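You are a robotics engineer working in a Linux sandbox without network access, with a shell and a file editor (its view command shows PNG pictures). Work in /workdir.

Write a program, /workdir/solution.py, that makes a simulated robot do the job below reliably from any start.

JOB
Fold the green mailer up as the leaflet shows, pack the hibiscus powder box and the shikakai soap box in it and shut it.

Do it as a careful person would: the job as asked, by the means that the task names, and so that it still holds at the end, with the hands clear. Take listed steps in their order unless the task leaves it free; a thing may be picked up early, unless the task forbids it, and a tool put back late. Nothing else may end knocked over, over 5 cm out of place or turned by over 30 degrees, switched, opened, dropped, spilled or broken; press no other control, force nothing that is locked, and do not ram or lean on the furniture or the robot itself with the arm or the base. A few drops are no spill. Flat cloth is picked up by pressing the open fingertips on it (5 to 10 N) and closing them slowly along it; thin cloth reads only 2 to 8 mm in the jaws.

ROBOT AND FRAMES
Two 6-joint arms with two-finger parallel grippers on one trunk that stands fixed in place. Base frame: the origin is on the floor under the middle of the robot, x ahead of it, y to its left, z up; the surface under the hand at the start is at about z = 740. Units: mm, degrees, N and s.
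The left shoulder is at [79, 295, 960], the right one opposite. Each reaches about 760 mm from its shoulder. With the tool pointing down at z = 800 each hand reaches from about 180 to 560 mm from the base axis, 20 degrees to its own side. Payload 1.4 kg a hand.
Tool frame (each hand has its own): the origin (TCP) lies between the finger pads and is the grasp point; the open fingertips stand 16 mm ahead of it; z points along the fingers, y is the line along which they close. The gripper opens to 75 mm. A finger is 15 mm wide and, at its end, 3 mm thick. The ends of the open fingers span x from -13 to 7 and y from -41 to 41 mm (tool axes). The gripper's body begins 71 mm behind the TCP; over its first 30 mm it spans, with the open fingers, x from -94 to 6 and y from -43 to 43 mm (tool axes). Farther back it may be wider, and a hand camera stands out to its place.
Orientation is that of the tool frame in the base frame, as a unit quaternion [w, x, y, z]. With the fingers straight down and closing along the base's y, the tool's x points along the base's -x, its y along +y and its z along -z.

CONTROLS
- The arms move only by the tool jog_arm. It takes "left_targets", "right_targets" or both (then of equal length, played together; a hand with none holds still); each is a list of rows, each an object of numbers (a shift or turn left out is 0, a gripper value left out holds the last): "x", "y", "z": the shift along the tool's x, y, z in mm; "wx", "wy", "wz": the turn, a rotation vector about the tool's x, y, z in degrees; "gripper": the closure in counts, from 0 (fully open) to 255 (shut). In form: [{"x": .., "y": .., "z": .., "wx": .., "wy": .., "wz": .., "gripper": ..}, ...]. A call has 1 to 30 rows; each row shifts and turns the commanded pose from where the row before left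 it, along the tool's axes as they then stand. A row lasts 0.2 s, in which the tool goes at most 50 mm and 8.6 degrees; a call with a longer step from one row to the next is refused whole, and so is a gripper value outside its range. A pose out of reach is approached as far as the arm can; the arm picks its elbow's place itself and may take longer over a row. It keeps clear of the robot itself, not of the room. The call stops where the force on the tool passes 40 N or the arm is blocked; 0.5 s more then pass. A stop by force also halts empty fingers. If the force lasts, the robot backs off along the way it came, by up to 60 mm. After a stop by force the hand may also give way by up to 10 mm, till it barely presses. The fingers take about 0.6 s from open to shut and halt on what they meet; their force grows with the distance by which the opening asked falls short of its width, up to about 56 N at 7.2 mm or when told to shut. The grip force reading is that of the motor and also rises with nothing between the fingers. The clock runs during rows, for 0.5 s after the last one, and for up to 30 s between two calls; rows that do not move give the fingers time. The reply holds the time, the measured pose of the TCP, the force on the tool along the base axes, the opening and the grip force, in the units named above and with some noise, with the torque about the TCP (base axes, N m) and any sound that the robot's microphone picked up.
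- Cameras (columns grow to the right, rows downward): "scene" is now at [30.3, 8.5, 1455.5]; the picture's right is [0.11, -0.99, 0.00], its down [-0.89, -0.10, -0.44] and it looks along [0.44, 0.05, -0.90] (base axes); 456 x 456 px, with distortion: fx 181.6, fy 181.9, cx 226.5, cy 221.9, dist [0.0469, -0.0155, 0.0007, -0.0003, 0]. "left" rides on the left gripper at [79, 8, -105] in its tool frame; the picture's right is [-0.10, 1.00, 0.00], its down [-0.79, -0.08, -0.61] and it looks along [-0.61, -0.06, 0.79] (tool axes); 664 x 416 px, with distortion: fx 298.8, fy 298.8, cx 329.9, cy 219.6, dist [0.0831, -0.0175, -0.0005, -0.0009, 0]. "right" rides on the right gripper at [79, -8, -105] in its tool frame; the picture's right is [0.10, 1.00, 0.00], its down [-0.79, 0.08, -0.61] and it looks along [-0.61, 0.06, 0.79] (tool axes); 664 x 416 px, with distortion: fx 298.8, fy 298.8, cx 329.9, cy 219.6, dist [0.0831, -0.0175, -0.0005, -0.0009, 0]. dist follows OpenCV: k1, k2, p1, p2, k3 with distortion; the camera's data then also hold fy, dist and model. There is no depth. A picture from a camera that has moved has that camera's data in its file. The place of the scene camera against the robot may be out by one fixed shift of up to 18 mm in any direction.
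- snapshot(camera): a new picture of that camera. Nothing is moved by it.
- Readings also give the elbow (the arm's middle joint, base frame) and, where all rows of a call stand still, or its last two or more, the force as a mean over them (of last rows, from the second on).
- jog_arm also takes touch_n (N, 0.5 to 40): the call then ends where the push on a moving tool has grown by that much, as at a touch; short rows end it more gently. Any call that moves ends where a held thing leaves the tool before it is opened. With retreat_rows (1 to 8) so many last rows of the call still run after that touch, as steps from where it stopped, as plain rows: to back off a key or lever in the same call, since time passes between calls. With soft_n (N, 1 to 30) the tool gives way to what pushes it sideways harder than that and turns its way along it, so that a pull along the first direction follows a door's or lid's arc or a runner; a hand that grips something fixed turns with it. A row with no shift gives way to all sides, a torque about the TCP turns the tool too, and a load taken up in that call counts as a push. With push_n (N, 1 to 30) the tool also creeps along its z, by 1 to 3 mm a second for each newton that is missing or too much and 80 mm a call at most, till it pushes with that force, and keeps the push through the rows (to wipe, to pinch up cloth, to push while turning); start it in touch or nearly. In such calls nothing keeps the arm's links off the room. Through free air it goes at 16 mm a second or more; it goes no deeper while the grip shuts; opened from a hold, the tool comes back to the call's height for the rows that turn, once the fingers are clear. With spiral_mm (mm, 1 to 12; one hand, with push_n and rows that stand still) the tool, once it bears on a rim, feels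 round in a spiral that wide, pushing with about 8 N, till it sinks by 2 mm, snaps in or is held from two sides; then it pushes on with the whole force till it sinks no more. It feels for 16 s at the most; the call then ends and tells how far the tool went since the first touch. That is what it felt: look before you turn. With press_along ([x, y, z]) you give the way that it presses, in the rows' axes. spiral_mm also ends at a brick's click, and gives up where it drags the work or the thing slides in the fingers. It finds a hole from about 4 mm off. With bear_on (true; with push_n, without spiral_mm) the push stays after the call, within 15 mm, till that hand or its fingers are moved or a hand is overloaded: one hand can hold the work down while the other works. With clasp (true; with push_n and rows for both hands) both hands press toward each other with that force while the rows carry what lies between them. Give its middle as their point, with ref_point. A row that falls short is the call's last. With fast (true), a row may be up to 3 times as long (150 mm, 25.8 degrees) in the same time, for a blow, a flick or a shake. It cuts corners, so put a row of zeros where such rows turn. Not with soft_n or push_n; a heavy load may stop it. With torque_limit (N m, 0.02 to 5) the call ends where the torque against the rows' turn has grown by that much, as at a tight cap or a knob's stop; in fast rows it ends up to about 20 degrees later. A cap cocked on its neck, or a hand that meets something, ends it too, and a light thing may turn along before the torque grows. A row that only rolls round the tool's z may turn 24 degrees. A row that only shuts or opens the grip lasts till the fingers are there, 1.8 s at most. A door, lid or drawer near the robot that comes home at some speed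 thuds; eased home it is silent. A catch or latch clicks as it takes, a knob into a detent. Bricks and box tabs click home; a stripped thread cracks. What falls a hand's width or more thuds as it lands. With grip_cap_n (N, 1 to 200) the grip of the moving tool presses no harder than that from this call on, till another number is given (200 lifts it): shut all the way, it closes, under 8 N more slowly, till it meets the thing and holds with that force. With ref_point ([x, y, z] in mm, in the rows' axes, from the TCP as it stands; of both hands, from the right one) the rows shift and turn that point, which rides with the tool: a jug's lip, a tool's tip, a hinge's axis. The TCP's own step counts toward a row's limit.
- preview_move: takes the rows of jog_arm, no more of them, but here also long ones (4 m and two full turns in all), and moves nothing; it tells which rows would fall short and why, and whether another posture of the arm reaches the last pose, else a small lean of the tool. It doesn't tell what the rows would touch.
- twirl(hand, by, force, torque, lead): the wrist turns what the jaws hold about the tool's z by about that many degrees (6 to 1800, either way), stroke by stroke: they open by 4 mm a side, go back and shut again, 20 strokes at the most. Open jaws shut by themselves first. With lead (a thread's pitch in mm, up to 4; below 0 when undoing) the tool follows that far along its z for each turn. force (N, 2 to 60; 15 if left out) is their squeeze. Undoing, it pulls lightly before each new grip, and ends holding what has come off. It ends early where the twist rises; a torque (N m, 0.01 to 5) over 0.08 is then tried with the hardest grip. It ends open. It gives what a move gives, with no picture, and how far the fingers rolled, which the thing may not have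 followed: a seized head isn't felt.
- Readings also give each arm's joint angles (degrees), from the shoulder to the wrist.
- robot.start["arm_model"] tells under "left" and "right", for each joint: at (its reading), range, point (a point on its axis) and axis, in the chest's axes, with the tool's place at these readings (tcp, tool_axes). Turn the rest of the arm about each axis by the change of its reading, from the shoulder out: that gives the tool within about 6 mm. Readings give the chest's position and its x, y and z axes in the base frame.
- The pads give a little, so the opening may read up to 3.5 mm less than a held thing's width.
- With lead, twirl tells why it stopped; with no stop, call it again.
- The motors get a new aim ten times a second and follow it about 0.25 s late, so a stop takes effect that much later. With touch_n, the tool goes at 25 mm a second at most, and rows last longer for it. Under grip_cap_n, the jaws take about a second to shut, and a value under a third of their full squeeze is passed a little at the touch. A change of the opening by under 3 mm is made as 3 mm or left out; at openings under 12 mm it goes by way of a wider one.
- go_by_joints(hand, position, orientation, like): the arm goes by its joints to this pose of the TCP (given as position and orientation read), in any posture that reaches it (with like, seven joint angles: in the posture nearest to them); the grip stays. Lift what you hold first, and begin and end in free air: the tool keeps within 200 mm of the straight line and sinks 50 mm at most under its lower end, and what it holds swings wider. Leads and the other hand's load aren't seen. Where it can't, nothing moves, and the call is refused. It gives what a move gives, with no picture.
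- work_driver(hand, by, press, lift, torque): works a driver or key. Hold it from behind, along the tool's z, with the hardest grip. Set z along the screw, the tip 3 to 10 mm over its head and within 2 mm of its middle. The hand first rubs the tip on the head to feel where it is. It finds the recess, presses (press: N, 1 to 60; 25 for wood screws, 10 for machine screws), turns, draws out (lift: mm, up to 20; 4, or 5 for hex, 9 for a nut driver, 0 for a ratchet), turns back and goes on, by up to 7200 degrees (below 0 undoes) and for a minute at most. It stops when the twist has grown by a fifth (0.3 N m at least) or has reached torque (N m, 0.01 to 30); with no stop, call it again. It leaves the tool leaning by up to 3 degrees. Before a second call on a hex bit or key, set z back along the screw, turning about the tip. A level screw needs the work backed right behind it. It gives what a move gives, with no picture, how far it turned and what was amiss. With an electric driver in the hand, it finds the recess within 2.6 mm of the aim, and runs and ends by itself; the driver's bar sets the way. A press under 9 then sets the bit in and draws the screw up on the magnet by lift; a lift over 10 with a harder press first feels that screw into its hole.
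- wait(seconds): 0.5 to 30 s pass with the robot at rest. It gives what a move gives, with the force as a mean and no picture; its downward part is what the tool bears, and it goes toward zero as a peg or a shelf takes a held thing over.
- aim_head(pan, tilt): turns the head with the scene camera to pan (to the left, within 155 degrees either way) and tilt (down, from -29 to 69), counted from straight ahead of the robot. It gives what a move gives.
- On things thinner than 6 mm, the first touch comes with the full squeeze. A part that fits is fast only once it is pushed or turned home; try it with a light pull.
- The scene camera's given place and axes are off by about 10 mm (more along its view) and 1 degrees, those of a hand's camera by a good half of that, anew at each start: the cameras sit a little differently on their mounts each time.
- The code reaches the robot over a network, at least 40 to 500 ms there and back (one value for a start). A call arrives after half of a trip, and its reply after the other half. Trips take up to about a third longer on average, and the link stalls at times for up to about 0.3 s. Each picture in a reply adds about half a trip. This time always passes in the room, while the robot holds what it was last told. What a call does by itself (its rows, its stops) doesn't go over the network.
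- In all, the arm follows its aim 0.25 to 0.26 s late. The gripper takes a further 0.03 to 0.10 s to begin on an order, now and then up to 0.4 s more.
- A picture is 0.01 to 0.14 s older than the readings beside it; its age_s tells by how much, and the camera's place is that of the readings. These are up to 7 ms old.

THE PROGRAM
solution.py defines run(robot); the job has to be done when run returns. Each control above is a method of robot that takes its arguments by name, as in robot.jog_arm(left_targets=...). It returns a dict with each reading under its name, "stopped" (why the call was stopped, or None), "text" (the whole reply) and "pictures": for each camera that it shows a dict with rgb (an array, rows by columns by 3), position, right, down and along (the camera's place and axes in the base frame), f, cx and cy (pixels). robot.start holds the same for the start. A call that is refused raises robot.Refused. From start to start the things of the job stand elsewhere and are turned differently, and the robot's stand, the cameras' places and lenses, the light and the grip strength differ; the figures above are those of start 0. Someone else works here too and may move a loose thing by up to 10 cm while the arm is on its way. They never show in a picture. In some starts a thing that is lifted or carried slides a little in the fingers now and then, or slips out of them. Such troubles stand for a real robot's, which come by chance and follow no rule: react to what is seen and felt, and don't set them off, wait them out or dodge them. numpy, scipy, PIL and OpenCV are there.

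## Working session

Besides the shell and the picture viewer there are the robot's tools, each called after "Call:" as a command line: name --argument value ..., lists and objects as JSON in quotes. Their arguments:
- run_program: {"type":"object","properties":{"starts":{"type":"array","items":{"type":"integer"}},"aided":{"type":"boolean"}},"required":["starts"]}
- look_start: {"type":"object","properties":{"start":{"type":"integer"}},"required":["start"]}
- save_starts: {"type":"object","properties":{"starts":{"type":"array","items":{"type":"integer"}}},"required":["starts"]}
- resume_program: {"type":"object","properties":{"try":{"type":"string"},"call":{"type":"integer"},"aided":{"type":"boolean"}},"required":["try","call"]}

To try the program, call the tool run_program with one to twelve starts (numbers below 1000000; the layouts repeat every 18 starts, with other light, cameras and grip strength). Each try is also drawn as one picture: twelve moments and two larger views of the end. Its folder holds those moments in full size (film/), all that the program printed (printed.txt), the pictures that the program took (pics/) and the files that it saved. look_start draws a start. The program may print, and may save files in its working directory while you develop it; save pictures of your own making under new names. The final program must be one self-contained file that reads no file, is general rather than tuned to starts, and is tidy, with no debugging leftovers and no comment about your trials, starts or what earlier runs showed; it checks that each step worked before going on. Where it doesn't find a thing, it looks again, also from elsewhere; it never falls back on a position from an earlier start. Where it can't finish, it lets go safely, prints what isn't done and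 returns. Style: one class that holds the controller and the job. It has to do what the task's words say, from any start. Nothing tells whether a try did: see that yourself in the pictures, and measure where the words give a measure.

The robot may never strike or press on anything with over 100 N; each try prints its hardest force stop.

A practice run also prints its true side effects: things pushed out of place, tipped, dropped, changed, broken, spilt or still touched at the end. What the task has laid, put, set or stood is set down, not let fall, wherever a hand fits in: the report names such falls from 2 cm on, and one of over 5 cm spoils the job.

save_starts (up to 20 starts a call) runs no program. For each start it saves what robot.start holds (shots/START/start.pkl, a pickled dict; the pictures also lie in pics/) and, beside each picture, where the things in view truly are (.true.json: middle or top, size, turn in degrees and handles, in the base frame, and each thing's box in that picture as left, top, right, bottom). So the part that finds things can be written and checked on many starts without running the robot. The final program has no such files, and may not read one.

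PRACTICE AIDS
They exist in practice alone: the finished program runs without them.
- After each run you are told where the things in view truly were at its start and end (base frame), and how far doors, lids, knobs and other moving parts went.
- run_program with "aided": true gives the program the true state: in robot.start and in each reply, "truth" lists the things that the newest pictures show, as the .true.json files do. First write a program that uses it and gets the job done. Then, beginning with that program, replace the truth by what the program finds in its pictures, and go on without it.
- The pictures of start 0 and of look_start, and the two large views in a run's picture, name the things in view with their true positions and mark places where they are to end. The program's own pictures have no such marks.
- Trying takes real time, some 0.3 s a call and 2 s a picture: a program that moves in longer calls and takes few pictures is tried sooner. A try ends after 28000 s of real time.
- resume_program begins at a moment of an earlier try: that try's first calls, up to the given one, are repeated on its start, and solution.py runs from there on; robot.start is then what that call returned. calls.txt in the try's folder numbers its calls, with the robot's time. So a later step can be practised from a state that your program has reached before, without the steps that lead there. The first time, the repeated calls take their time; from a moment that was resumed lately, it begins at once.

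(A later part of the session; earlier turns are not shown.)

```bash
cd /workdir; cat dev/prim.py
```

```text
def best(s,h,cands):
    """cands: list of lists of way points; returns the one with the best joint margin"""
    return max(cands,key=lambda ws:min(s.margin(h,w[0]+w[1]@(TIP-w[2]['pt']),w[1]) for w in ws))
def pry(s,h,N,at,out,L,angs,xt,cap=10,f=16,lean=0,gap=3,t=2.5,d=6,dwell=5):
    op=min(75,L+gap+d); D=tool(-Z,x=xt)@Ry(-lean); sg=np.sign(D[:,1]@out); ax=np.cross(out,Z); at=np.array([*at,0.]); cx=5*np.sign(lean); po=np.array([cx,sg*op/2,16])
    def O(d,z,t,F=(0,0,0),op=None): return W(at+out*(L+d)+Z*z,rot(ax,-t)@D,F,po,op)
    def st():
        M,c=s.M(); p,R=s.C.true(h,s.q(h)); o=s.last[h+'_opening']; P=[M.T@(p+R@[cx,k*sg*o/2,16]-c)-at for k in (1,-1)]
        return f"[{' '.join('%.0f'%s.ang[n] for n in N)} g{s.last[h+'_gripper_force']:.0f} o{P[0]@out:.1f},{P[0][2]:.1f} i{P[1]@out:.1f},{P[1][2]:.1f}]"
    s.fly(h,*O(gap,50,t+1,op=op)); s.move(h,O(gap,7,t+1)); s.settle(h)
    s.move(h,O(gap,-5,t+1),W(at+out*(L+gap-op/2)+Z*1.3,rot(ax,-t)@D,-f*Z,(cx,0,16)),step=6); o=[st()]
    s.play({h:[(*s.cmd[h],G(op-(30 if s.LIMIT>0 else 0)))]*5},grip_cap_n=cap); o.append(st())
    w=s.last[h+'_opening']; hp=np.array([cx,-sg*w/2,16]); ok=True; piv=at+out*(L+gap/2-w)+Z*THICK
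    for a in angs:
        s.move(h,W(piv,rot(ax,a-t)@D,-f*Z,hp,**{N[0]:a}),turn=2); o.append(st())
        if s.last[h+'_gripper_force']<2.5: ok=False; break
    if ok and dwell: s.call('wait',seconds=dwell); o.append(st())
    s.guess(**{N[0]:max(0,.55*a-7)}); Ra=rot(ax,a-t); s.grip(h,0,grip_cap_n=200); s.move(h,W(piv+Ra@(Z*8+out*3),Ra@D,(0,0,0),hp),W(piv+Ra@(Z*25+out*8)+Z*20,Ra@D,(0,0,0),hp)); s.sync()
    print(N,*o,'rest',[s.ang[n] for n in N]); return ok
def slide(s,h,d,at=(0,0)):
    R=max((tool(-Z,y=X*k) for k in (1,-1)),key=lambda R:s.margin(h,[*at,0],R))
    s.fly(h,*W([*at,40],R,op=30)); s.move(h,W([*at,12],R)); s.settle(h); s.move(h,W([*at,-5],R),W([*at,2],R,[0,0,-5]),step=8)
    s.move(h,W([at[0]+d[0],at[1]+d[1],2],R,[*(4*unit(d)),-5]),step=10); p=s.tip(h); s.move(h,W(p+Z*5,R),W(p+Z*40,R)); s.snap('scene'); s.sync(); print('slid',s.blank)
def fold_pinch(s,h,N,at,out,L,a0,a1,xt,r=None,f=3):
    """pinch a raised panel by its faces and turn it about its hinge"""
    r=L-18 if r is None else r; ax=np.cross(out,Z); at=np.array([*at,1.35]); D=tool(-Z,x=xt)
    def P(r,a,b,op=None,f=0): return W(at+rot(ax,a)@out*r,rot(ax,b-90)@D,-f*Z,(0,0,16),op)
    def st(): return f"[{' '.join('%.0f'%s.ang[n] for n in N)} op{s.last[h+'_opening']:.1f}]"
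    w=P(L+10,a0-2,28,20); s.fly(h,w[0]+Z*60,*w[1:]); s.move(h,w); s.settle(h); o=[st()]
    s.move(h,P(r,a0+2,28),step=10); o.append(st())
    s.move(h,P(r,28,28,0),P(r,28,28,0),step=10,grip_cap_n=200); o.append(st())
    s.move(h,*[W(at,rot(ax,a-90)@D,-f*Z,(0,0,16+r)) for a in np.linspace(28,a1,int((a1-28)/8)+2)[1:]]); o.append(st()); print(N,*o)
def carry(s,h,to):
    g=s.goal[h]; b0=s.blank.copy(); rows=[]; n=int(max(abs(to[2]-b0[2])/4,np.linalg.norm(to[:2]-b0[:2])/15))+1
    for k in range(n+1):
        s.blank=b0+(to-b0)*k/n; r=s.rows(h,[W(g[0]+Z*6,g[1],pt=g[2]['pt'])],1e3,1e3,None); rows+=r
    s.play({h:rows}); s.move(h,W(g[0],g[1],pt=g[2]['pt']))
GRABS=np.array([(194,0),(-194,0),(105,186),(-105,186),(0,257),(116,-88),(-116,-88),(116,88),(-116,88),(0,30)],float); COM=np.array([0,65.])
def turn2(yaw,p):
    c,n=cs(yaw); return np.stack([c*p[...,0]-n*p[...,1],n*p[...,0]+c*p[...,1]],-1)
def dragged(b,p,d):
    yaw=b[...,2]; r=p-COM
    for _ in range(5):
        w=turn2(yaw,r); yaw=yaw+np.degrees(.74*.93*(w[...,0]*d[...,1]-w[...,1]*d[...,0])/5/(17000+(r*r).sum(-1)))
    return np.concatenate([b[...,:2]+turn2(b[...,2],p)+.9*d-turn2(yaw,p),yaw[...,None]],-1)
def plan_drag(b,goal,grabs=GRABS):
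    A=np.arange(16)*22.5; D=np.concatenate([np.stack(cs(A),1)*L for L in (20,45,80,130,200)]); P=np.repeat(grabs,len(D),0); D=np.tile(D,(len(grabs),1))
    def step(b):
        a=b[...,:2]+turn2(b[...,2],P); e=a+D; b2=dragged(b,P,D)
        ok=lambda y:(np.linalg.norm(a-[60,y],axis=-1)<480)&(np.linalg.norm(e-[60,y],axis=-1)<480)
        bad=~(ok(-300)|ok(300))|(a[...,0]<300)|(e[...,0]<300)|(b2[...,0]<300)
        return b2,np.hypot(np.linalg.norm(b2[...,:2]-goal[:2],axis=-1),((b2[...,2]-goal[2]+180)%360-180)*3.5)+bad*1e4,ok(-300),a
    b1,c1,right,a=step(np.array(b)[None]); k=np.nonzero(c1<1e4)[0]; c2=step(b1[k][:,None])[1].min(1)
    i=k[np.argmin(np.minimum(c1[k],c2+8)+.25*c1[k])]
    return 'right' if right[i] else 'left',P[i],D[i],b1[i]
def place(s,goal,grabs=GRABS,tol=18):
    goal=np.array(goal,float)
    for _ in range(10):
        e=s.blank-goal; e[2]=((e[2]+180)%360-180)*3.5
        if np.linalg.norm(e)<tol: break
        h,p,d,b1=plan_drag(s.blank,goal,grabs); M,c=s.M(); R=M.T@DOWN; d=M.T@[*d,0]; p=np.array([*p,0])
        s.fly(h,*W(p+Z*60,R,op=0)); s.move(h,W(p+Z*8,R),W(p-Z*4,R),W(p+Z,R,-6*Z),step=12); s.move(h,W(p+d+Z,R,unit(d)*3.5-6*Z),step=14)
        q=s.tip(h); s.move(h,W(q+Z*5,R),W(q+Z*60,R)); s.home(h); s.snap('scene'); s.sync(); print(h,p,d,'want',b1,'got',s.blank)
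def aim(t,az,side=1):
    c,n=cs(az); ct,st=cs(t); return tool([st*c,st*n,-ct],x=side*np.array([-n,c,0]))
def A(s,*N): return ' '.join(f'{n}={s.ang[n]:.0f}' for n in N)
def hold(s,h,p,R,f=14,pt=TIP,back=None):
    p=np.array([*p,THICK]); back=Z*70 if back is None else back
    s.fly(h,*W(p+back,R,pt=pt,op=0)); s.move(h,W(p+Z*12,R,pt=pt)); s.settle(h); s.move(h,W(p-Z*8,R,pt=pt),W(p,R,-f*Z,pt),step=8)
def leave(s,h,d=(0,0,90)):
    g=s.goal[h]; pt=g[2]['pt']; s.move(h,W(g[0]+unit(d)*6,g[1],pt=pt),W(g[0]+d,g[1],pt=pt)); s.home(h)
def arc(y0,sg,x,r,a,v=0):
    """point behind a wall hinged at y0 that lies flat toward sg*y"""
    c,n=cs(a); return np.array([x,y0+sg*(r*c+v*n),1.35+r*n-v*c])
def on_panel(name,ang,pt,az,side,tilt=0,lift=0,F=(0,0,0),op=None,depth=8,show=0):
    """fingers on the two faces of a panel; pt: pivot on the flat blank; az: direction in the blank from which the hand comes"""
    Rp,tp=frames(ang)[name]; c,n=cs(az); u=np.array([c,n,0]); R=Rp@rot(np.cross(u,Z),tilt)@tool(-u,x=side*np.array([n,-c,0]))
    return W(Rp@[*pt,lift]+tp,R,F,(0,0,16-depth),op,show,**ang)
def take(s,h,name,ang,edge,az,side,N,deep=24,t=27,cap=12,op=22):
    """edge: point on the free edge; the panel is raised to t degrees on the lower finger, then pinched"""
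    c,n=cs(az); u=np.array([c,n]); e=np.array(edge,float); a0=ang[name]
    def P(d,a,lift,op=None): return on_panel(name,{**ang,name:a},e-u*d,az,side,t-a,lift,op=op,depth=0)
    def st(): return f"[{A(s,*N)} op{s.last[h+'_opening']:.1f} {s.tip(h)-s.goal[h][0]}]"
    w=P(-10,a0,op/2-5,op); s.fly(h,w[0]+Z*50,*w[1:]); s.move(h,w); s.settle(h); o=[st()]
    s.move(h,P(9,a0,op/2-4),step=6); o.append(st())
    s.move(h,P(11,t,op/2-2),P(deep,t,op/2-3),step=8); o.append(st())
    s.move(h,P(deep,t,0,0),P(deep,t,0),P(deep,t,0),P(deep,t,0),step=10,grip_cap_n=cap); o.append(st()); print('take',*o); return e-u*(deep-8)
def lift(s,h,N,at,out,L,angs,xt,t=25,lean=0,op=50,f=1,deep=20):
    """f: the hinge's strength against that of the front wall"""
    ax=np.cross(out,Z); D=rot(ax,-t)@tool(-Z,x=xt)@Ry(-lean); sg=np.sign(D[:,1]@out); at=np.array([*at,1.35]); po=np.array([5*np.sign(lean),sg*op/2,16]); a0=s.ang[N[0]]; k0=L*np.sin(np.radians(a0))
    def P(d,z,F=(0,0,0),op=None): return W(at+out*(L+d)+Z*(z-1.35),D,F,po,op)
    def O(a,d=0,z=0,show=0):
        Ra=rot(ax,a); e=at+Ra@(out*L-Z*1.35); k=np.interp(a+t,[55,85],[k0,deep]); u=rot(ax,max(a,90-t))@out
        F=Ra@(Z*f*min(.15*(a-a0),.06*a+1)-out*np.interp(a+t,[45,65],[2,0]))
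        return W(e-u*k+out*d+Z*z,D,F,po,None,show,**{N[0]:a})
    def st(): return f"[{' '.join('%.0f'%s.ang[n] for n in N)} {s.tip(h)-s.goal[h][0]}]"
    s.fly(h,*P(6,50,op=op)); s.move(h,P(6,8)); s.settle(h); s.move(h,P(6,-3),P(6,0,-1*Z),step=6); o=[st()]
    s.move(h,P(-2,1,-2*out),step=4); o.append(st())
    for aa in angs:
        s.move(h,*[O(a,show=a==aa[-1]) for a in aa],step=6); o.append(st())
    print(N,*o)
    return O
def leaning(t,az,roll):
    """fingers pointing t degrees from down toward az; roll: direction of -x_tool counted from az"""
    c,n=cs(az); return rot([n,-c,0],t)@Rz(az+roll)@DOWN
def pinch_fold(s,h,n,at,out,L,a1,xt,a0,deep=25,op=30,lean=0,f=10,dwell=0,k=1):
    """one hand: slide a finger under the raised panel, pinch it and turn it about its hinge"""
    ax=np.cross(out,Z); at=np.array([*at,1.35]); D=tool(-Z,x=xt)@Ry(-lean); sg=np.sign(D[:,1]@out); t=max(25,a0); po=np.array([0,sg*op/2,16])
    R=lambda a:rot(ax,a-90)@D
    if a0<20:
        d=min(deep,(L*np.sin(np.radians(a0))-2.7)/np.sin(np.radians(t))); e=at+out*L*np.cos(np.radians(a0))+Z*1.35
        s.fly(h,*W(e+out*8+Z*50,R(t),pt=po,op=op)); s.move(h,W(e+out*8+Z*6,R(t),pt=po)); s.settle(h)
        s.move(h,W(e+out*8,R(t),-1.5*Z,po),W(e-out*(d+4),R(t),-Z-out,po),step=6)
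        p=s.tip(h); at=at+out*((p-e)@out+d*np.cos(np.radians(t)))
        s.move(h,W(at+rot(ax,t)@(out*(L-d)-Z*1.35),R(t),pt=po,**{n:t}),step=6)
    else:
        d=deep; P=lambda r,op=None:W(at+rot(ax,t)@(out*r+Z*(op0/2-8)),R(t),op=op); op0=op
        w=P(L+10,op); s.fly(h,w[0]+Z*40,*w[1:]); s.move(h,w); s.settle(h); s.move(h,P(L-d),step=10)
    Q=lambda a,op=None,f=0,r=0,v=0:W(at+rot(ax,a)@(out*r+Z*v),R(a),-f*Z,np.array([0,0,16])+D.T@-Z*(L-d),op,T=ax*k*(f>0)*min(14*(a-a0),6*a+100),**{n:a})
    s.move(h,Q(t,0),Q(t),Q(t),Q(t),step=5,grip_cap_n=200)
    for aa in np.array_split(np.linspace(t,a1,int((a1-t)/8)+2)[1:],3): s.move(h,*[Q(a,f=f) for a in aa],turn=4)
    if dwell: s.call('wait',seconds=dwell)
    b=max(t,a1*.55-3); s.move(h,*[Q(a,f=f*(a-b)/(a1-b)) for a in np.linspace(a1,b,5)[1:]]); s.move(h,Q(b,op),Q(b),Q(b),Q(b,r=d+15),step=10); s.guess(**{n:b}); s.snap(h); s.sync(); print(n,'rest',s.ang[n],s.blank)
def side_ang(k,o,t,i): n='RL'[k<0]; return {'outer'+n:o,'top'+n:t,'inner'+n:i}
def side_pt(k,o,t,i,r,y=0,v=0):
    """point on the inner wall, r from its hinge, v off its middle plane toward its inner face"""
    R,p=frames(side_ang(k,o,t,i))['inner'+'RL'[k<0]]; return R@[k*(163.1+r),y,v]+p
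def side_R(k,a,lean,flip=1):
    """fingers pointing inward along a wall that stands at a degrees; leaning toward the lid"""
    return rot(-k*Y,a-90)@Rx(lean)@tool(-Z,x=flip*Y)
def raise_side(s,h,k,a0,path,lean,flip,y=0,op=30,deep=22,dwell=5):
    n='RL'[k<0]; L=62.2; out=k*X; ax=-k*Y; t=25; R=side_R(k,t,lean,flip); po=np.array([0,np.sign(R[2,1])*-op/2,16]); po[0]=6*np.sign(-R[2,0]) if lean else 0
    d=min(deep,(L*np.sin(np.radians(a0))-2.7)/np.sin(np.radians(t))); e=np.array([k*(163.1+L*np.cos(np.radians(a0))),y,1.35])
    s.fly(h,*W(e+out*8+Z*50,R,pt=po,op=op)); s.move(h,W(e+out*8+Z*6,R,pt=po)); s.settle(h)
    s.move(h,W(e+out*8,R,-1.5*Z,po),W(e-out*(d+2),R,-Z-out,po),step=6)
    def Q(o,t,i,op=None,f=0,r=0,show=0):
        return W(side_pt(k,o,t,i,L-d+r,y),side_R(k,o+t+i,lean,flip),f*rot(ax,o+t+i)@Z,po*[1,0,1],op,show,**side_ang(k,o,t,i))
    s.move(h,W(side_pt(k,0,0,t,L-d,y,-1.35),R,pt=po,**side_ang(k,0,0,t)),step=6)
    s.move(h,Q(0,3,22,0),Q(0,3,22),Q(0,3,22),Q(0,3,22),step=5,grip_cap_n=200)
    for a in path: s.move(h,Q(*a,f=1.5,show=a==path[-1]),turn=4,step=12)
    if dwell: s.call('wait',seconds=dwell)
    a=np.array(path[-1]); b=np.maximum(.55*a-5,0); s.move(h,*[Q(*(b+(a-b)*u),f=u) for u in (.75,.5,.25,0)],step=15)
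    s.move(h,Q(*b,op),Q(*b),Q(*b),Q(*b,r=d+15),step=10); s.snap(h); s.guess(**side_ang(k,*b)); print('raised',A(s,'outer'+n,'top'+n,'inner'+n),s.true_blank)
def roll_way(k,a3,a,op,lean,flip,r=36,y=0,F=None,show=0,gap=0):
    R=side_R(k,a,lean,flip); po=np.array([6*np.sign(-R[2,0]),np.sign(R[:,1]@(-k*X))*(op/2+1),16]); p=side_pt(k,*a3,r,y,-1.35-gap)
    return W(p,R,(0,0,0) if F is None else (k*F[0],0,F[1]),po,op,show,**side_ang(k,*a3))
def roll_side(s,h,k,lean,flip,y=0,r=36):
    n='RL'[k<0]; N=('outer'+n,'top'+n,'inner'+n); a0=[s.ang[n] for n in N]
    Q=lambda *a,**kw:roll_way(k,*a[:3],lean,flip,y=y,r=r,**kw)
    def st(t): print(t,A(s,*N),'e',s.tip(h)-s.goal[h][0],'op',s.last[h+'_opening'],s.last[h+'_gripper_force'],s.true_blank)
    w=Q(a0,28,20,gap=22); s.fly(h,w[0]+Z*40+k*X*25,*w[1:]); s.move(h,w); s.settle(h); s.move(h,Q(a0,28,20),step=8)
    s.move(h,Q(((a0[0]+90)/2,a0[1]+5,a0[2]+8),45,40,F=(-1,0)),Q((90,a0[1]+10,a0[2]+12),60,60,F=(-2,-1),show=1),step=10,turn=5); st('up')
    s.move(h,Q((90,40,30),75,75,F=(-2,-3)),Q((90,60,30),88,75,F=(-1,-4),show=1),step=10,turn=5); st('level')
    def D(t,i,f): return Q((90,t,i),90,96.5-abs(side_pt(k,90,t,i,r,0,-2.35)[0]),F=f,show=i==45)
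    s.move(h,D(75,30,(-1,-4)),D(90,30,(-1,-4)),D(90,45,(-1,-4)),step=6); st('half')
    s.move(h,D(90,60,(-1,-3)),D(90,70,(-1,-3)),step=4); st('low')
    R=side_R(k,90,lean,flip); P=lambda op,f,z=28:W([k*89.9,y,z],R,-f*Z,[6*np.sign(-R[2,0]),0,16],op,T=-k*Y*150)
    s.move(h,P(18,4),P(18,4),P(18,4)); st('18'); s.move(h,P(13,4),P(13,4),P(13,4)); st('13'); s.move(h,P(0,4),P(0,4),P(0,4)); st('shut')
    s.move(h,P(0,15),P(0,15),P(0,15)); st('press'); s.move(h,P(30,0),P(30,0),P(30,0)); st('open'); s.move(h,P(30,0,110))
def front_way(a,D,r,x0=0,op=None,f=0,v=0,T=0,show=0):
    ax=-X; at=np.array([x0,-56.5,1.35]); p=at+rot(ax,a)@(-Y*r+Z*v); F=-f*Z
    return W(p,rot(ax,a-90)@D,F,TIP,op,show,T=ax*T+np.cross(at-p,F),front=a)
def fold_front(s,h,a0,xt,lean,a1=146,x0=0,op=30,dwell=30):
    L=63; ax=-X; out=-Y; at=np.array([x0,-56.5,1.35]); D=tool(-Z,x=xt)@Ry(-lean); sg=np.sign(D[:,1]@out); t=25; po=np.array([6*np.sign(lean),sg*op/2,16]); R=rot(ax,t-90)@D
    d=min(24,(L*np.sin(np.radians(a0))-2.7)/np.sin(np.radians(t))); e=at+out*L*np.cos(np.radians(a0))
    s.fly(h,*W(e+out*8+Z*50,R,pt=po,op=op)); s.move(h,W(e+out*8+Z*6,R,pt=po)); s.settle(h)
    s.move(h,W(e+out*8,R,-1.5*Z,po),W(e-out*(d+2),R,-Z-out,po),step=6)
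    s.move(h,W(at+rot(ax,t)@(out*(L-d)-Z*1.35),R,pt=po,front=t),step=6); r=L-d+6*abs(np.sin(np.radians(lean)))
    Q=lambda a,*b,**k:front_way(a,D,r,x0,*b,**k)
    s.move(h,Q(t,0),Q(t),Q(t),Q(t),step=5,grip_cap_n=200)
    for aa in ((32,40,50,60),(70,80,90,100)): s.move(h,*[Q(a,f=6,T=250) for a in aa],turn=4)
    for aa in ((110,120,128),(136,a1)): s.move(h,*[Q(a,f=8,T=270,show=a==a1) for a in aa],turn=4)
    s.call('wait',seconds=dwell); print('front held',A(s,'front','fearR','fearL'),s.true_blank)
    s.move(h,*[Q(a,f=6*u,T=250*u) for a,u in zip(np.linspace(a1,86,5)[1:],(.75,.5,.25,0))]); return Q
def carry(s,h,to,lift=0):
    g=s.goal[h]; b0=s.blank.copy(); to=np.array(to,float); rows=[]; n=int(max(abs(to[2]-b0[2])/3,np.linalg.norm(to[:2]-b0[:2])/12))+1; c0=s.cmd[h]
    for k in range(n+1):
        s.blank=b0+(to-b0)*k/n; rows+=s.rows(h,[W(g[0]+Z*lift,g[1],pt=g[2]['pt'])],45,8,None); s.cmd[h]=rows[-1][:2]
    s.cmd[h]=c0; s.play({h:rows}); s.move(h,W(g[0],g[1],pt=g[2]['pt']))
def pinch_front(s,h,to,a,x0=22,leans=(0,15,-15,30,-30)):
    b0=s.blank.copy(); to=np.array(to,float)
    def mg(D):
        w=front_way(a,D,40,x0); m=[]
        for u in (0,.5,1): s.blank=b0+(to-b0)*u; m.append(s.margin(h,w[0],w[1]))
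        s.blank=b0; return min(m)
    D=max((tool(-Z,x=k*X)@Ry(-l) for k in (1,-1) for l in leans),key=lambda D:min(mg(D),15)+3*-D[2,2]); Q=lambda r,*b,**k:front_way(a,D,r,x0,*b,**k)
    s.fly(h,*Q(110,34)); s.move(h,Q(72)); s.settle(h); s.move(h,Q(40),step=10); s.move(h,Q(40,0),Q(40),Q(40),grip_cap_n=200); return Q
def drag2(s,h,to,f=8,at=(0,20),op=70):
    to=np.array(to,float); b0=s.blank.copy()
    def mg(R):
        m=[]
        for u in (0,.5,1): s.blank=b0+(to-b0)*u; m.append(s.margin(h,[*at,0],R))
        s.blank=b0; return min(m)
    R=max((Rz(a)@DOWN for a in range(0,360,15)),key=mg)
    s.fly(h,*W([*at,40],R,op=op)); s.move(h,W([*at,12],R)); s.settle(h); s.move(h,W([*at,-4],R),W([*at,1],R,-f*Z),step=8)
    n=int(max(abs(to[2]-b0[2])/3,np.linalg.norm(to[:2]-b0[:2])/10))+1; rows=[]; c0=s.cmd[h]
    for k in range(1,n+1):
        s.blank=b0+(to-b0)*k/n; d=s.M()[0].T@[*(to-b0)[:2],0]/n; w=np.radians(to[2]-b0[2])/n; v=np.hypot(np.linalg.norm(d),90*w)+1e-9
        rows+=s.rows(h,[W([*at,1],R,-f*Z+.45*f*d/v,T=Z*.45*f*8100*w/v)],45,8,None); s.cmd[h]=rows[-1][:2]
    s.cmd[h]=c0; s.play({h:rows}); s.move(h,W([*at,3],R),W([*at,60],R)); s.snap('scene'); s.sync(); print('drag',to,'got',s.blank)
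def ear_way(k,wall,wa,a,R,r=42,z=20,off=7,f=0,fz=0,op=0,up=0,show=0):
    n=('fear' if wall=='front' else 'bear')+'RL'[k<0]; Rp,tp=frames({wall:wa,n:a})[n]; sg=-1 if wall=='front' else 1
    return W(Rp@[k*(89.9+r),sg*(56.5+z),-off]+tp+up*np.array([k*.5,0,1.2]),R,f*Rp@Z-fz*Z,TIP,op,show,**{n:a})
def push_ear(s,h,k,wall,dwell=20,a1=150):
    n=('fear' if wall=='front' else 'bear')+'RL'[k<0]; wa=s.ang[wall]; d=1.*(wall=='back')
    def Q(a,wa=89-3*d,**kw):
        u=np.clip((a-50)/65,0,1)
        if d: return ear_way(k,wall,wa-6*u,a,side_R(k,33+30*u,23+21*u,-1),r=42,z=22+5*u,**kw)
        return ear_way(k,wall,wa,a,side_R(k,33,18-8*u,-1),r=37,z=40,**kw)
    s.fly(h,*Q(0,wa,off=22,up=45)); s.move(h,Q(0,wa,off=22)); s.settle(h)
    s.move(h,Q(0),*[Q(a,f=1.5) for a in (15,30)],step=8); s.move(h,*[Q(a,f=1.5,fz=d*a/120) for a in (45,60,75,90)],step=8,turn=4)
    s.move(h,*[Q(a,f=1.5,fz=d,off=5,show=a==a1) for a in (105,120,135,a1)],step=6,turn=4); o=A(s,n,wall); e=s.tip(h)-s.goal[h][0]
    s.call('wait',seconds=dwell); o+=' | '+A(s,n,wall)
    s.move(h,Q(130,f=1,fz=d),Q(110,f=.6,fz=d),Q(90,f=.3),Q(78),Q(75,off=16),Q(75,off=16,up=50),step=12); s.snap(h); print(o,e,'rest',A(s,n,wall),s.true_blank)
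def hold_front(s,h,k,f=15,t=35,x=-42,a=89,to=None):
    R=Rx(90-a)@leaning(t,90-90*k,0); P=lambda z,op=None,f=0,a=a:W([k*x,-56.5-z*np.cos(np.radians(a)),z],R,-f*Z,TIP,op)
    a0=s.ang['front']; s.fly(h,*P(110,30,a=a0)); s.move(h,P(75,a=a0)); s.settle(h); s.move(h,P(36,a=a0),step=10)
    s.move(h,P(36,0),P(36),P(36),P(36),grip_cap_n=200); z=s.tip(h)[2]
    if to is not None: s.move(h,P(z)); carry(s,h,to,1)
    s.move(h,P(z,f=f/2),P(z,f=f),step=5); s.guess(front=a); s.snap('scene'); s.sync(); return P
def free_front(s,h,P):
    s.move(h,P(36),P(36,30),P(36),P(36),P(115),step=20); s.home(h)
def nudge_back(s,h,k,a1=99):
    R=side_R(k,30,10,-1); a0=s.ang['back']
    def Q(a,off=8,x=105,z=0): Rp,tp=frames({'back':a})['back']; return W(Rp@[k*x,186,-off]+tp+Z*z,R,op=0,back=a)
    s.fly(h,*Q(a0,30,190,20)); s.move(h,Q(a0,30)); s.move(h,Q(a0),Q(88),Q(a1),step=6); o=A(s,'back','lid'); s.move(h,Q(90),Q(83),Q(78),step=4); s.move(h,Q(78,20),Q(78,20,190,20)); s.guess(back=83); s.snap('scene'); print('nudge',o,A(s,'back','lid'))
def let_go(s,h):
    g=s.goal[h]; P=lambda op=None,z=0:W(g[0]+Z*z,g[1],pt=g[2]['pt'],op=op); s.move(h,P(),P(30),P(),P(),P(None,80),step=20); s.home(h)
def roll2(s,h,k,lean=28,r=16,y=0):
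    n='RL'[k<0]; N=('outer'+n,'top'+n,'inner'+n,'back','bear'+n,'fear'+n); a0=[s.ang[n] for n in N[:3]]; o='left' if h=='right' else 'right'
    Q=lambda *a,**kw:roll_way(k,*a[:3],lean,-1,y=y,r=r,**kw)
    def st(t): print(t,A(s,*N),'e',s.tip(h)-s.goal[h][0],'F',s.M()[0].T@s.last[h+'_wrist_force'],'op',s.last[h+'_opening'],s.last[h+'_gripper_force'])
    w=Q(a0,28,20,gap=22); s.fly(h,w[0]+Z*40+k*X*25,*w[1:]); s.move(h,w); s.settle(h); s.move(h,Q(a0,28,20),step=8); s.snap(o)
    s.move(h,Q(((a0[0]+90)/2,a0[1]+3,a0[2]+3),45,40,F=(-1,0)),Q((90,a0[1]+5,a0[2]+5),60,60,F=(-2,-1),show=1),step=10,turn=5); st('up')
    for t,i,a,F in ((30,18,70,(-5,-4)),(55,22,80,(-3,-7)),(75,25,88,(-1,-9)),(88,30,90,(1,-9))):
        s.move(h,Q((90,t,i),a,60,F=F),step=5,turn=4)
    st('top')
    def D(i,f,t=90): return Q((90,t,i),90,max(0,94.7-abs(side_pt(k,90,t,i,r,0,-1.35)[0])),F=f)
    s.move(h,*[D(30,(1,-9))]*3,grip_cap_n=200); st('straddle')
    for i in (50,70): s.move(h,*[D(i,(0,-9))]*3); st(i)
    R=side_R(k,90,lean,-1); P=lambda op,f,z=64-r:W([k*90.6,y,z],R,-f*Z,[6*np.sign(-R[2,0]),0,16],op)
    s.move(h,*[P(0,10)]*4,grip_cap_n=18); st('shut'); s.snap(o)
    s.move(h,*[P(0,20)]*3); st('press'); s.move(h,*[P(0,20)]*3,grip_cap_n=200); st('hard')
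    s.move(h,*[P(30,0)]*3); st('open'); s.move(h,P(30,0,120)); s.snap(o)
def lock_side(s,h,k,lean=28,y=3):
    n='RL'[k<0]; N=('outer'+n,'top'+n,'inner'+n,'back'); a0=[42,0,10]; o='left' if h=='right' else 'right'; s.clicks=0
    Q=lambda *a,r=40,**kw:roll_way(k,*a[:3],lean,-1,y=y,r=r,**kw)
    def st(t): print(t,A(s,*N),'e',s.tip(h)-s.goal[h][0],'op',s.last[h+'_opening'],s.last[h+'_gripper_force'])
    w=Q(a0,28,20,gap=22); s.fly(h,w[0]+Z*40+k*X*25,*w[1:]); s.move(h,w); s.settle(h); s.move(h,Q(a0,28,20),step=8); s.snap(o)
    s.move(h,Q(((a0[0]+90)/2,a0[1]+5,a0[2]+8),45,40,F=(-1,0)),Q((90,a0[1]+10,a0[2]+12),60,60,F=(-2,-1)),step=10,turn=5)
    s.move(h,Q((90,35,35),75,75,F=(-2,-3)),Q((90,55,45),88,75,F=(-1,-4)),step=10,turn=5)
    def D(t,i,f): return Q((90,t,i),90,max(0,95.5-abs(side_pt(k,90,t,i,44,0,-1.35)[0])),F=f,r=44)
    for t,i in ((65,55),(72,65),(78,75)): s.move(h,*[D(t,i,(0,-3))]*3,step=5)
    st('down'); R=side_R(k,90,lean,-1); P=lambda op,f,z=24:W([k*90.6,y,z],R,-f*Z,[6*np.sign(-R[2,0]),0,16],op)
    for i in range(3):
        s.move(h,*[P(0,0)]*8,grip_cap_n=200); st('shut'); s.move(h,*[P(0,0)]*6,grip_cap_n=14); z=s.tip(h)[2]
        for f in (12,20,24,27,30):
            s.move(h,*[P(0,f,z)]*2,step=3)
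            if s.tip(h)[2]<10: break
        st(f); s.move(h,*[P(0,0,s.tip(h)[2])]*2,step=3)
        if s.clicks>=2 and i>0: break
        s.move(h,*[P(14,0,s.tip(h)[2])]*3); s.move(h,P(14,0))
    s.move(h,*[P(26,0,s.tip(h)[2])]*3,grip_cap_n=200); s.move(h,P(26,0,120)); s.snap(o); st('end'); s.guess(**side_ang(k,90,85,95))
def side(s,k,to=None):
    h,o=('right','left')[::k]; n='RL'[k<0]; N=('inner'+n,'top'+n,'outer'+n)
    P=hold_front(s,o,k,18,t=42,to=to)
    pry(s,h,N,(163.1*k,0),X*k,62.2,(15,25,33),-Y,lean=26,dwell=3,d=0); s.guess(**{N[0]:10}); assert s.ang[N[0]]+s.ang[N[1]]>4
    raise_side(s,h,k,s.ang[N[0]]+s.ang[N[1]],((12,5,20),(30,5,20),(50,5,20),(70,5,20),(82,4,18)),30,-1,y=-5)
    assert s.ang[N[2]]>20
    lock_side(s,h,k); s.home(h); free_front(s,o,P); s.snap('scene'); s.sync()
BW={'h':52,'s':48}
def box_R(yaw,lean,flip): return Rz(yaw)@Ry(-lean)@tool(-Z,x=flip*X)
def pick(s,h,b,lean,flip,turn=0):
    """the long side of the box runs along yaw; lean: fingers point that way"""
    M,c=s.M(); p=M.T@(s.box[b][:3]-c); p[2]=0; R=box_R(s.box[b][3]+turn-s.blank[2],lean,flip); P=lambda z,op=None:W(p+Z*z,R,pt=(0,0,10),op=op)
    s.fly(h,*P(80,75)); s.move(h,P(35)); s.settle(h); s.move(h,P(11),step=10); s.move(h,P(11,0),*[P(11)]*6,grip_cap_n=15); print('pick',s.last[h+'_opening'],s.last[h+'_gripper_force']); s.move(h,P(90),step=15)
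def put(s,h,b,p,yaw,lean,flip,z0=0,over=110):
    R=box_R(yaw,lean,flip); P=lambda z,op=None:W([*p,z0+z],R,pt=(0,0,10),op=op)
    s.fly(h,*P(over)); s.move(h,P(over-15)); s.settle(h); s.move(h,P(25),step=12); s.settle(h,1.5,1); s.move(h,P(9),step=6); s.move(h,P(10,BW[b]+6),P(10),P(10),P(10),P(over),step=15); s.snap(h); print('put',s.box[b],s.true_blank)
def park(s,h,b,to,yaw,turn=0):
    M,c=s.M(); pick(s,h,b,0,-1,turn); put(s,h,b,(M.T@(np.array([*to,TABLE])-c))[:2],yaw-s.blank[2],0,-1,over=60)
def fold_tuck(s,h,k,a1=76):
    def P(a,d=0,op=None,u=0,show=0):
        p,R,o=on_panel('tuck',dict(back=89,tuck=a),(k*(57+d*.707),264.7+d*.707),90-45*k,k,op=op,depth=0,show=show); F=u*(Y*1.2-Z*3)
        return W(p,R,F,TIP,op,show,T=X*215*u+np.cross([p[0],57,174]-p,F),tuck=a)
    s.fly(h,*P(0,60,36)); s.move(h,P(0,30)); s.settle(h); s.move(h,P(0),step=10); s.move(h,P(0,0,0),P(0),P(0),P(0),grip_cap_n=200)
    s.move(h,P(15,u=.8),*[P(a,u=1,show=a==a1) for a in (25,35,45,55,65,a1)],turn=4); o=A(s,'tuck','lid'); s.call('wait',seconds=5)
    s.move(h,P(60,u=.5),P(42),P(42,0,36),P(42),P(42),P(42,45),turn=5); s.snap(h); s.guess(tuck=42); print('tuck1',o,'rest',A(s,'tuck','lid','back'))
def press_tuck(s,h,k,a1=155,dwell=30):
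    def Q(a,off=2,u=0,show=0):
        Rp,tp=frames(dict(back=89,tuck=a))['tuck']; p=Rp@[k*25,229.3+47,-off]+tp; d=unit(np.array([p[0],57,64])-p); arm=abs(np.cross([p[0],57,174]-p,d)[0])
        t=np.interp(a,[40,155],[22,62]); return W(p,Ry(25*k)@Rx(t)@tool(-Z,x=-Y),d*u*215/arm,TIP,0,show,tuck=a)
    s.fly(h,*Q(42,40)); s.move(h,Q(42,16)); s.settle(h); s.move(h,Q(42),Q(55,u=.3),Q(70,u=.8),step=6)
    for aa in ((80,90,100),(110,120,130),(140,148,a1)): s.move(h,*[Q(a,u=1,show=a==a1) for a in aa],step=6,turn=4); print('tuck2',aa[-1],A(s,'tuck','lid','back'),s.tip(h)-s.goal[h][0])
    s.call('wait',seconds=dwell); s.move(h,Q(140,u=.75),Q(120,u=.45),Q(100,u=.15),Q(85),Q(85,30),step=8); s.snap(h); s.guess(tuck=88); print('rest',A(s,'tuck','lid','back'))
def push_wing(s,h,k,a1=155,dwell=20):
    n='wing'+'RL'[k<0]
    def Q(a,off=7,f=0,up=0,show=0):
        ang={'back':89,'lid':3*f*np.cos(np.radians(a)),n:a}; Rp,tp=frames(ang)[n]; u=np.clip((a-50)/80,0,1)
        return W(Rp@[k*(82+44),180,-off]+tp+up*k*X,side_R(k,33,15+25*u,-1),f*Rp@Z,TIP,0,show,**ang)
    s.fly(h,*Q(0,24,up=40)); s.move(h,Q(0,24)); s.settle(h); s.move(h,Q(0),Q(10,f=2),Q(25,f=3),Q(45,f=3),step=8)
    for aa in ((60,75,90),(105,120),(135,a1)): s.move(h,*[Q(a,5,3,show=a==a1) for a in aa],step=6,turn=4); print(n,aa[-1],A(s,n,'lid','back','tuck'),s.tip(h)-s.goal[h][0])
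    s.call('wait',seconds=dwell); s.move(h,Q(130,f=1.5),Q(110,f=.7),Q(90,f=.2),Q(78),Q(75,16),Q(75,16,up=50),step=12); s.snap(h); s.guess(**{n:90}); print('rest',A(s,n,'lid','back','tuck'))
def fold_wing(s,h,k,a1=102,az=35):
    n='wing'+'RL'[k<0]; base={m:s.ang[m] for m in('back','lid')}; c,sn=cs(az)
    def P(a,d=0,op=None,u=0,show=0):
        p,R,o=on_panel(n,{**base,n:a},(k*(114+d*c),182+d*sn),90-(90-az)*k,k,op=op,depth=0)
        return W(p,R,0*Z,TIP,op,show,T=-k*Z*190*u,**{n:a})
    a0=s.ang[n]; s.fly(h,*P(a0,65,36)); s.move(h,P(a0,35)); s.settle(h); s.move(h,P(a0),step=10); s.move(h,P(a0,0,0),P(a0),P(a0),P(a0),grip_cap_n=200)
    s.move(h,P(a0+15,u=.8),*[P(a,u=1,show=a==a1) for a in np.linspace(a0+25,a1,9)],turn=4); o=A(s,n,'lid'); s.call('wait',seconds=3); b=.56*a1
    s.move(h,P((a1+b)/2,u=.5),P(b),P(b,0,36),P(b),P(b),P(b,50),turn=5); s.snap(h); s.guess(**{n:b}); print(n,o,'rest',A(s,n,'lid','back'))
def squeeze(s,h,k,n,a1,lean,dwell=25,M=200,keep=False):
    Rp,tp=frames(s.ang)['lid']; wing=n!='tuck'; a0=s.ang[n]
    H,u,e=((k*82,183,0),-k*X,Y) if wing else ((k*20,229.3,0),-Y,k*X); c,sn=cs(lean); R=Rp@tool(u*c-e*sn,x=(e*c+u*sn)*(-1 if wing else 1))
    def Q(a,r=44,f=0,gap=1,off=0,show=0,op=None):
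        ca,sa=cs(a); d=r*sa-1.35*ca; dep=-r*ca-1.35*sa-6*sn-off; op=op or d+1.35+gap
        F=f*M/r*(u*sa+Z*ca*(a<90))
        return W(Rp@(H+u*dep+Z*(d-op/2))+tp,R,Rp@F,TIP,op,show,**{n:a})
    s.fly(h,*Q(a0,gap=10,off=45)); s.move(h,Q(a0,gap=10,off=16)); s.settle(h)
    def st(t): print(n,t,A(s,n,'lid','back'),s.tip(h)-s.goal[h][0],s.last[h+'_opening'],s.last[h+'_gripper_force'])
    s.move(h,*[Q(a,f=np.interp(a,[a0,a0+35],[.1,.9]),gap=10) for a in np.linspace(a0,90,5)],step=5); st(90)
    s.move(h,Q(102,f=1,gap=8),Q(114,f=1,gap=5),Q(126,f=1,gap=1),step=4); st(126)
    s.move(h,Q(138,f=1),Q(138,f=1),Q(150,42,f=1),Q(150,42,f=1),step=4,grip_cap_n=20); st(150)
    if keep:
        p=Q(a1,40)[0]; s.move(h,*[W(p,R,op=0)]*8,grip_cap_n=200); st(a1); return R,p
    s.move(h,*[Q(a1,40,f=1)]*4); st(a1)
    s.call('wait',seconds=dwell); st('held')
    s.move(h,*[Q(150,42,f=.8)]*2,*[Q(135,f=.6)]*2,*[Q(125,f=.4,gap=4)]*2,*[Q(116,f=.3,gap=10,op=54)]*2,step=6,grip_cap_n=200); s.move(h,Q(100,gap=10,op=54),Q(80,gap=10,op=54),step=2); s.move(h,Q(80,gap=10,off=45,op=54)); s.snap(h); s.guess(**{n:.59*a1}); st('rest')
def pack(s,h,b,x,turn):
    pick(s,h,b,31,-1,turn); R=box_R(90,31,-1); P=lambda z,y=1,op=None:W([x,y,2.7+z],R,pt=(0,0,10),op=op)
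    s.fly(h,*P(130,-70)); s.move(h,P(105,-15),P(90,-4)); s.settle(h); s.move(h,P(30),step=12); s.settle(h,1.5,1); s.move(h,P(9),step=6); s.move(h,P(10,op=BW[b]+6),P(10),P(10),P(10),P(90,-4),P(130,-70),step=15); s.snap(h); print('put',s.box[b],s.true_blank)

def shut(s,h,k,R,p,a1=66):
    o='left' if h=='right' else 'right'; H=np.array([0,57,64.4]); a0=s.ang['lid']; N=('lid','tuck','wingR','wingL','back','front')
    def st(t,h=h): print(t,A(s,*N),s.tip(h)-s.goal[h][0],s.last[h+'_opening'],s.true_blank)
    def Q(a,u=1,op=None,d=0,v=0,show=0,t=172):
        M=Rx(a-a0); q=H+M@(p-H-Y*v)-M@R[:,2]*d; F=-6*u*Z
        return W(q,M@R,F,TIP,op,show,T=X*230*u+np.cross(H*[0,1,1]-q*[0,1,1],F),lid=a,tuck=t)
    for aa in ((8,16,24),(32,40,48),(56,a1)): s.move(h,*[Q(a,show=a==a1) for a in aa],turn=3); st(aa[-1])
    s.call('wait',seconds=20); RB=Ry(-35*k)@Rx(10)@tool(-Z,x=-k*X)
    def B(a,off=1.5,f=0,r=75,show=0): M=Rx(a); return W(H+M@[-k*45,off,r],RB,-f*Z,TIP,0,show,lid=a)
    s.fly(o,*B(a1,60)); s.move(o,B(a1,14)); s.settle(o); s.move(o,B(a1,0,3,show=1),step=4); st('B on',o)
    s.move(h,*[Q(a1,0,16,v=5,t=160)]*3,Q(a1,0,26,v=10,t=145),Q(a1,0,d=25,v=10,t=120),Q(a1,0,d=50,v=10,t=104),Q(a1,0,d=55,v=-30,t=104),step=8); s.snap(h); st('A off')
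    s.move(o,B(75,0,3),B(83,0,4),B(90,0,6),step=4); st('down',o); s.move(o,B(92,0,12),B(92,0,12)); st('press',o); s.call('wait',seconds=30)
    s.move(o,B(90,0,3),B(88),B(80),step=2); s.move(o,B(80,60)); s.home(h,o); s.snap('scene'); st('end'); s.call('wait',seconds=30); s.snap('scene'); st('end')
```

```bash
cd /workdir/dev; for f in e30 e31 e32 e33 e40 e42 e44 e45 e46; do echo "## $f"; cat $f.py; done; grep -n "^def tool\|^def W\|^def rot\|^def Rx\|^def Ry\|^def Rz\|^def cs\|^THICK\|^def G" -A3 ctl.py lib0.py geom.py kin.py model.py 2>/dev/null | head -70
```

```text
## e30
def run(robot):
    s=Ctl(robot,('033_start13','nominal')); h='right'; N=('front',)
    place(s,(400,-130,-15),tol=35); s.save('placed')
    pry(s,h,N,(22,-56.5),-Y,63,(15,26),-X,dwell=30); s.guess(front=13); assert s.ang['front']>6
    s.save('pried'); s.mark()
    Q=fold_front(s,h,s.ang['front'],-X,LEAN,x0=22)
    s.move(h,Q(86,0),Q(86),grip_cap_n=200); carry(s,h,(400,-80,-55),2); s.move(h,Q(86,30),Q(86),Q(86)); leave(s,h); s.snap('scene'); s.sync(); print(A(s,'front','fearR'),s.blank)
    Q=pinch_front(s,h,(400,-20,-90),s.ang['front'])
    carry(s,h,(400,-20,-90),2); s.move(h,Q(40,30),Q(40),Q(40),Q(90)); s.home(h); s.snap('scene'); s.sync(); print(A(s,'front','fearR'),s.blank); s.save('front')
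LEAN=20
## e31
def run(robot):
    s=Ctl(robot,('055_start13','pried')); h='right'; s.mark()
    Q=fold_front(s,h,s.ang['front'],-X,LEAN,x0=22,a1=145); s.map(-45,-30,-15,0,15,30)
    s.move(h,Q(86,0),Q(86),grip_cap_n=200); carry(s,h,(400,-80,-55),2); s.move(h,Q(86,30),Q(86),Q(86)); leave(s,h); s.snap('scene'); s.sync(); print(A(s,'front','fearR'),s.blank)
    Q=pinch_front(s,h,(390,-20,-90),s.ang['front'])
    carry(s,h,(390,-20,-90),2); s.move(h,Q(40,30),Q(40),Q(40),Q(90)); s.home(h); s.snap('scene'); s.sync(); print(A(s,'front','fearR'),s.blank); s.save('front')
LEAN=30
## e32
def run(robot):
    s=Ctl(robot,('056_start13','front')); h='right'; N=('back','lid','wingR','bearR','bearL','front')
    def say(t): print(t,s.tip(h)-s.goal[h][0],A(s,*N),s.true_blank,s.last[h+'_opening'],s.last[h+'_gripper_force'])
    pry(s,h,['wingR','lid'],(82,186),X,54,(15,26),-Y,lean=30,dwell=3); s.guess(wingR=9); assert s.ang['wingR']>5
    hold(s,'left',(-45,-10),leaning(25,0,0),14); s.sync()
    pt=take(s,h,'wingR',{'wingR':s.ang['wingR']},(136,178),-25,1,N[:3],cap=10)
    def P(a,w,b,f=0,op=None,d=0):
        p=on_panel('wingR',dict(back=a,wingR=w),pt+d*np.array(cs(b)),b,1,show=a in(90,156),op=op,F=-f*Z)
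        return (p[0],on_panel('wingR',dict(back=min(a,130+(a-130)*.4),wingR=w),pt,b,1)[1],p[2])
    for ks in (((15,27,-22),(30,25,-10)),((45,22,3),(60,18,15)),((75,12,25),(90,5,28,1))):
        s.move(h,*[P(*k) for k in ks],step=14,turn=6); say(ks[-1][0])
    s.move(h,P(92,5,28,5)); s.move('left',W((-45,-10,12),s.goal['left'][1]),W((-60,-8,70),s.goal['left'][1]),W((-200,-8,70),s.goal['left'][1]))
    R=leaning(35,0,0); s.move("left",W((-200,0,12),R),W((-200,0,-6),R),W((-200,0,2),R,-14*Z),step=10); say('alone')
    for ks in (((105,0,28,4),(120,-5,26,4)),((135,-10,24,4),(145,-10,22,4)),((156,-10,22,4),)):
        s.move(h,*[P(*k) for k in ks],step=10,turn=6); say(ks[-1][0])
    s.snap('scene'); s.call('wait',seconds=30); say('held')
    s.move(h,P(145,-10,22,3),P(120,-5,26,2),P(100,0,28),P(88,0,28),step=14); s.move(h,P(88,0,28,0,40),P(88,0,28,0,40),P(88,0,28,0,40,70),grip_cap_n=200)
    s.home(h); leave(s,'left'); s.snap('scene'); s.sync(); say('rest'); s.save('back')
## e33
def run(robot):
    s=Ctl(robot,('057_start13','back')); s.ang['back']=83
    for k,h,o in ((1,'right','left'),(-1,'left','right')):
        P=hold_front(s,o,k,to=(415,-10,-90) if k>0 else None,t=40)
        push_ear(s,h,k,'back'); push_ear(s,h,k,'front')
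        if k<0: nudge_back(s,h,k)
        s.home(h); free_front(s,o,P); s.snap('scene'); s.sync()
    s.save('ears')
## e40
def run(robot):
    s=Ctl(robot,('065_start13','ears'))
    side(s,1); s.save('sideR'); side(s,-1); s.save('tray')
## e42
def run(robot):
    s=Ctl(robot,('069_start13','sideR'))
    park(s,'left','s',(490,300),0,180); s.home('left')
    side(s,-1,(415,-70,-90)); s.save('tray')
## e44
def run(robot):
    s=Ctl(robot,('071_start13','tray')); s.box['s']=np.array([489,297,749,180.]); h='left'; s.ang.update(back=89,lid=0,tuck=0,wingR=0,wingL=0)
    for b,x,turn in (('h',30,0),('s',-32,180)): pack(s,h,b,x,turn)
    s.home(h); s.snap('scene'); s.sync(); s.save('packed')
    P=hold_front(s,'left',1,t=42,to=(410,-40,-90)); fold_wing(s,'right',1); squeeze(s,'right',1,'wingR',153,25); s.home('right'); free_front(s,'left',P); s.snap('scene'); s.sync(); s.save('wingR')
    P=hold_front(s,'right',-1,t=42,to=(410,20,-90)); fold_wing(s,'left',-1); squeeze(s,'left',-1,'wingL',153,25); s.save('wingL')
    fold_tuck(s,'left',-1); squeeze(s,'left',-1,'tuck',177,40,M=215); s.home('left');  s.snap('scene'); s.sync(); s.save('tucked')
## e45
def run(robot):
    s=Ctl(robot,('073_start13','packed'))
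    P=hold_front(s,'left',1,t=42,to=(420,-40,-90)); fold_wing(s,'right',1); squeeze(s,'right',1,'wingR',153,25); s.home('right'); free_front(s,'left',P); s.snap('scene'); s.sync(); s.save('wingR')
    P=hold_front(s,'right',-1,t=42,to=(415,5,-90)); fold_wing(s,'left',-1); squeeze(s,'left',-1,'wingL',153,25); s.save('wingL')
    fold_tuck(s,'left',-1); s.save('tuck1'); g=squeeze(s,'left',-1,'tuck',177,40,M=215,keep=True); free_front(s,'right',P); shut(s,'left',-1,*g)
## e46
def run(robot):
    s=Ctl(robot,('074_start13','tuck1'))
    g=squeeze(s,'left',-1,'tuck',177,40,M=215,keep=True); let_go(s,'right'); shut(s,'left',-1,*g)
ctl.py:5:def tool(z,y=None,x=None):
ctl.py-6-    z=unit(z)
ctl.py-7-    if y is not None: y=unit(y-z*(np.asarray(y)@z)); x=np.cross(y,z)
ctl.py-8-    else: x=unit(x-z*(np.asarray(x)@z)); y=np.cross(z,x)
--
ctl.py:165:def G(op): return int(round(255*(1-op/75)))
ctl.py:166:def cs(a): return np.cos(np.radians(a)),np.sin(np.radians(a))
ctl.py:167:def W(p,R,F=(0,0,0),pt=TIP,op=None,show=0,T=0*Z,**ang):
ctl.py-168-    o=dict(T=T,F=np.array(F,float),pt=np.array(pt,float),ang=ang,show=show)
ctl.py-169-    if op is not None: o['g']=G(op)
ctl.py-170-    return (np.array(p,float),R,o)
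--
lib0.py:8:def rot(axis,deg): 
lib0.py-9-    a=np.asarray(axis,float); return Rot.from_rotvec(a/np.linalg.norm(a)*np.radians(deg)).as_matrix()
lib0.py-10-def unit(v):
lib0.py-11-    v=np.asarray(v,float); return v/np.linalg.norm(v)
--
kin.py:3:def Rx(a):
kin.py-4-    c,s=np.cos(np.radians(a)),np.sin(np.radians(a)); return np.array([[1,0,0],[0,c,-s],[0,s,c]])
kin.py:5:def Ry(a):
kin.py-6-    c,s=np.cos(np.radians(a)),np.sin(np.radians(a)); return np.array([[c,0,s],[0,1,0],[-s,0,c]])
kin.py:7:def Rz(a):
kin.py-8-    c,s=np.cos(np.radians(a)),np.sin(np.radians(a)); return np.array([[c,-s,0],[s,c,0],[0,0,1]])
kin.py-9-def fk(h,q,full=False):
kin.py-10-    s=SIDE[h]; R=Rz(-s*q[0]); b=np.array([60,300.*s,960]); sh=b+R@[20,0,0]
--
model.py:2:THICK=2.7
model.py-3-def _mirror(poly): return [(-x,y) for x,y in poly[::-1]]
model.py-4-def _whole(half): return half+_mirror(half)
model.py-5-_EAR=[(89.9,60),(138.5,60.5),(142.3,64),(142.3,102),(117,115.8),(89.9,117.8)]
```

```bash
cd /workdir; cat runs/077_start2/trace.txt | cut -c1-260; echo; cat runs/077_start8/trace.txt | cut -c1-200; ls runs/077_start2 runs/077_start2/v
```

```text
4 SAVE survey t9 real6
6 l n12 fly 343,141,872 e3 mv-2.8,-3.0,0.2   
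8 l n11 fly 290,77,867 e2 mv-2.8,-3.0,0.2   
10 l n5 fly 338,22,848 e2 mv-2.8,-3.0,0.2   
12 l n11 fly 328,118,860 e1 mv-2.8,-3.0,0.2   
14 l n9 fly 448,155,861 e2 mv-2.8,-3.0,0.2   
16 l n9 fly 313,63,834 e2 mv-2.8,-3.0,0.2   
18 l n14 fly 308,12,856 e2 mv-2.8,-3.0,0.2   
20 l n15 fly 306,-74,815 e36 mv-2.8,-3.0,0.2   
22 l n12 fly 267,304,903 e107 mv-2.8,-3.0,0.2   
23 r n15 fly 244,-241,856 e1 mv-2.8,-3.0,0.2   
25 r n7 fly 402,-180,871 e1 mv-2.8,-3.0,0.2   
27 r n7 fly 506,-201,858 e1 mv-2.8,-3.0,0.2   
29 r n20 fly 304,-7,813 e2 mv-2.8,-3.0,0.2   
31 r n18 fly 365,-166,842 e1 mv-2.8,-3.0,0.2   
33 r n6 fly 278,-121,869 e2 mv-2.8,-3.0,0.2   
35 r n5 fly 359,-88,872 e3 mv-2.8,-3.0,0.2   
37 r n15 fly 306,-61,868 e1 mv-2.8,-3.0,0.2   
39 r n10 fly 234,-292,1004 e4 mv-2.8,-3.0,0.2   
40 SAVE cal t72 real44
40 CAL 310,-14,-108 mv1.6,-2.8,-0.2 -0.0,0.6,0.2,0.2,-1.0,-3.1,0.0,0.0,0.5,7.7,0.9,2.7,0.4,-0.6,1.2,-1.7,6.7,-0.5,-0.8,-0.2 0.2,-0.2,0.3,-3.0,-0.0,-1.7,0.0,-0.0,0.4,-8.0,-1.3,2.0,-0.3,-0.5,0.5,-0.0,10.2,-0.4,0.4,-0.0
41 l n12 fly 408,168,888 e92 mv1.6,-2.8,-0.2   
43 r n8 fly 318,-246,973 e1 mv1.6,-2.8,-0.2   
44 LOOK 0.94 5s 311,-15,-108 mv1.2,-3.7,-0.1 
45 l n3 fly 358,155,903 e81 mv1.2,-3.7,-0.1   
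47 r n9 fly 138,-50,1007 e3 mv1.2,-3.7,-0.1   
48 LOOK 0.81 4s 311,-16,-108 mv0.3,-3.7,0.0 
49 l n12 fly 306,194,755 e93 mv0.3,-3.7,0.0   
51 l n16 fly 265,304,902 e107 mv0.3,-3.7,0.0   
52 r n7 fly 236,-296,1005 e1 mv0.3,-3.7,0.0   
54 l n13 fly 272,254,778 e0 mv0.3,-3.7,0.0   stopped in row 12 (left hand): the force on the tool passed its limit at 50 N (the readings are from after the stop); the commanded pose is now the measured one

4 SAVE survey t9 real5
runs/077_start2:
calls.txt
film
film.png
pics
printed.txt
solution.py
state_4.pkl
state_40.pkl
trace.txt
v

runs/077_start2/v:
0004.pkl
0005.pkl
0007.pkl
0009.pkl
0011.pkl
0013.pkl
0015.pkl
0017.pkl
0019.pkl
0021.pkl
0024.pkl
0026.pkl
0028.pkl
0030.pkl
0032.pkl
0034.pkl
0036.pkl
0038.pkl
0040.pkl
0042.pkl
0044.pkl
0046.pkl
0048.pkl
0050.pkl
0053.pkl
```

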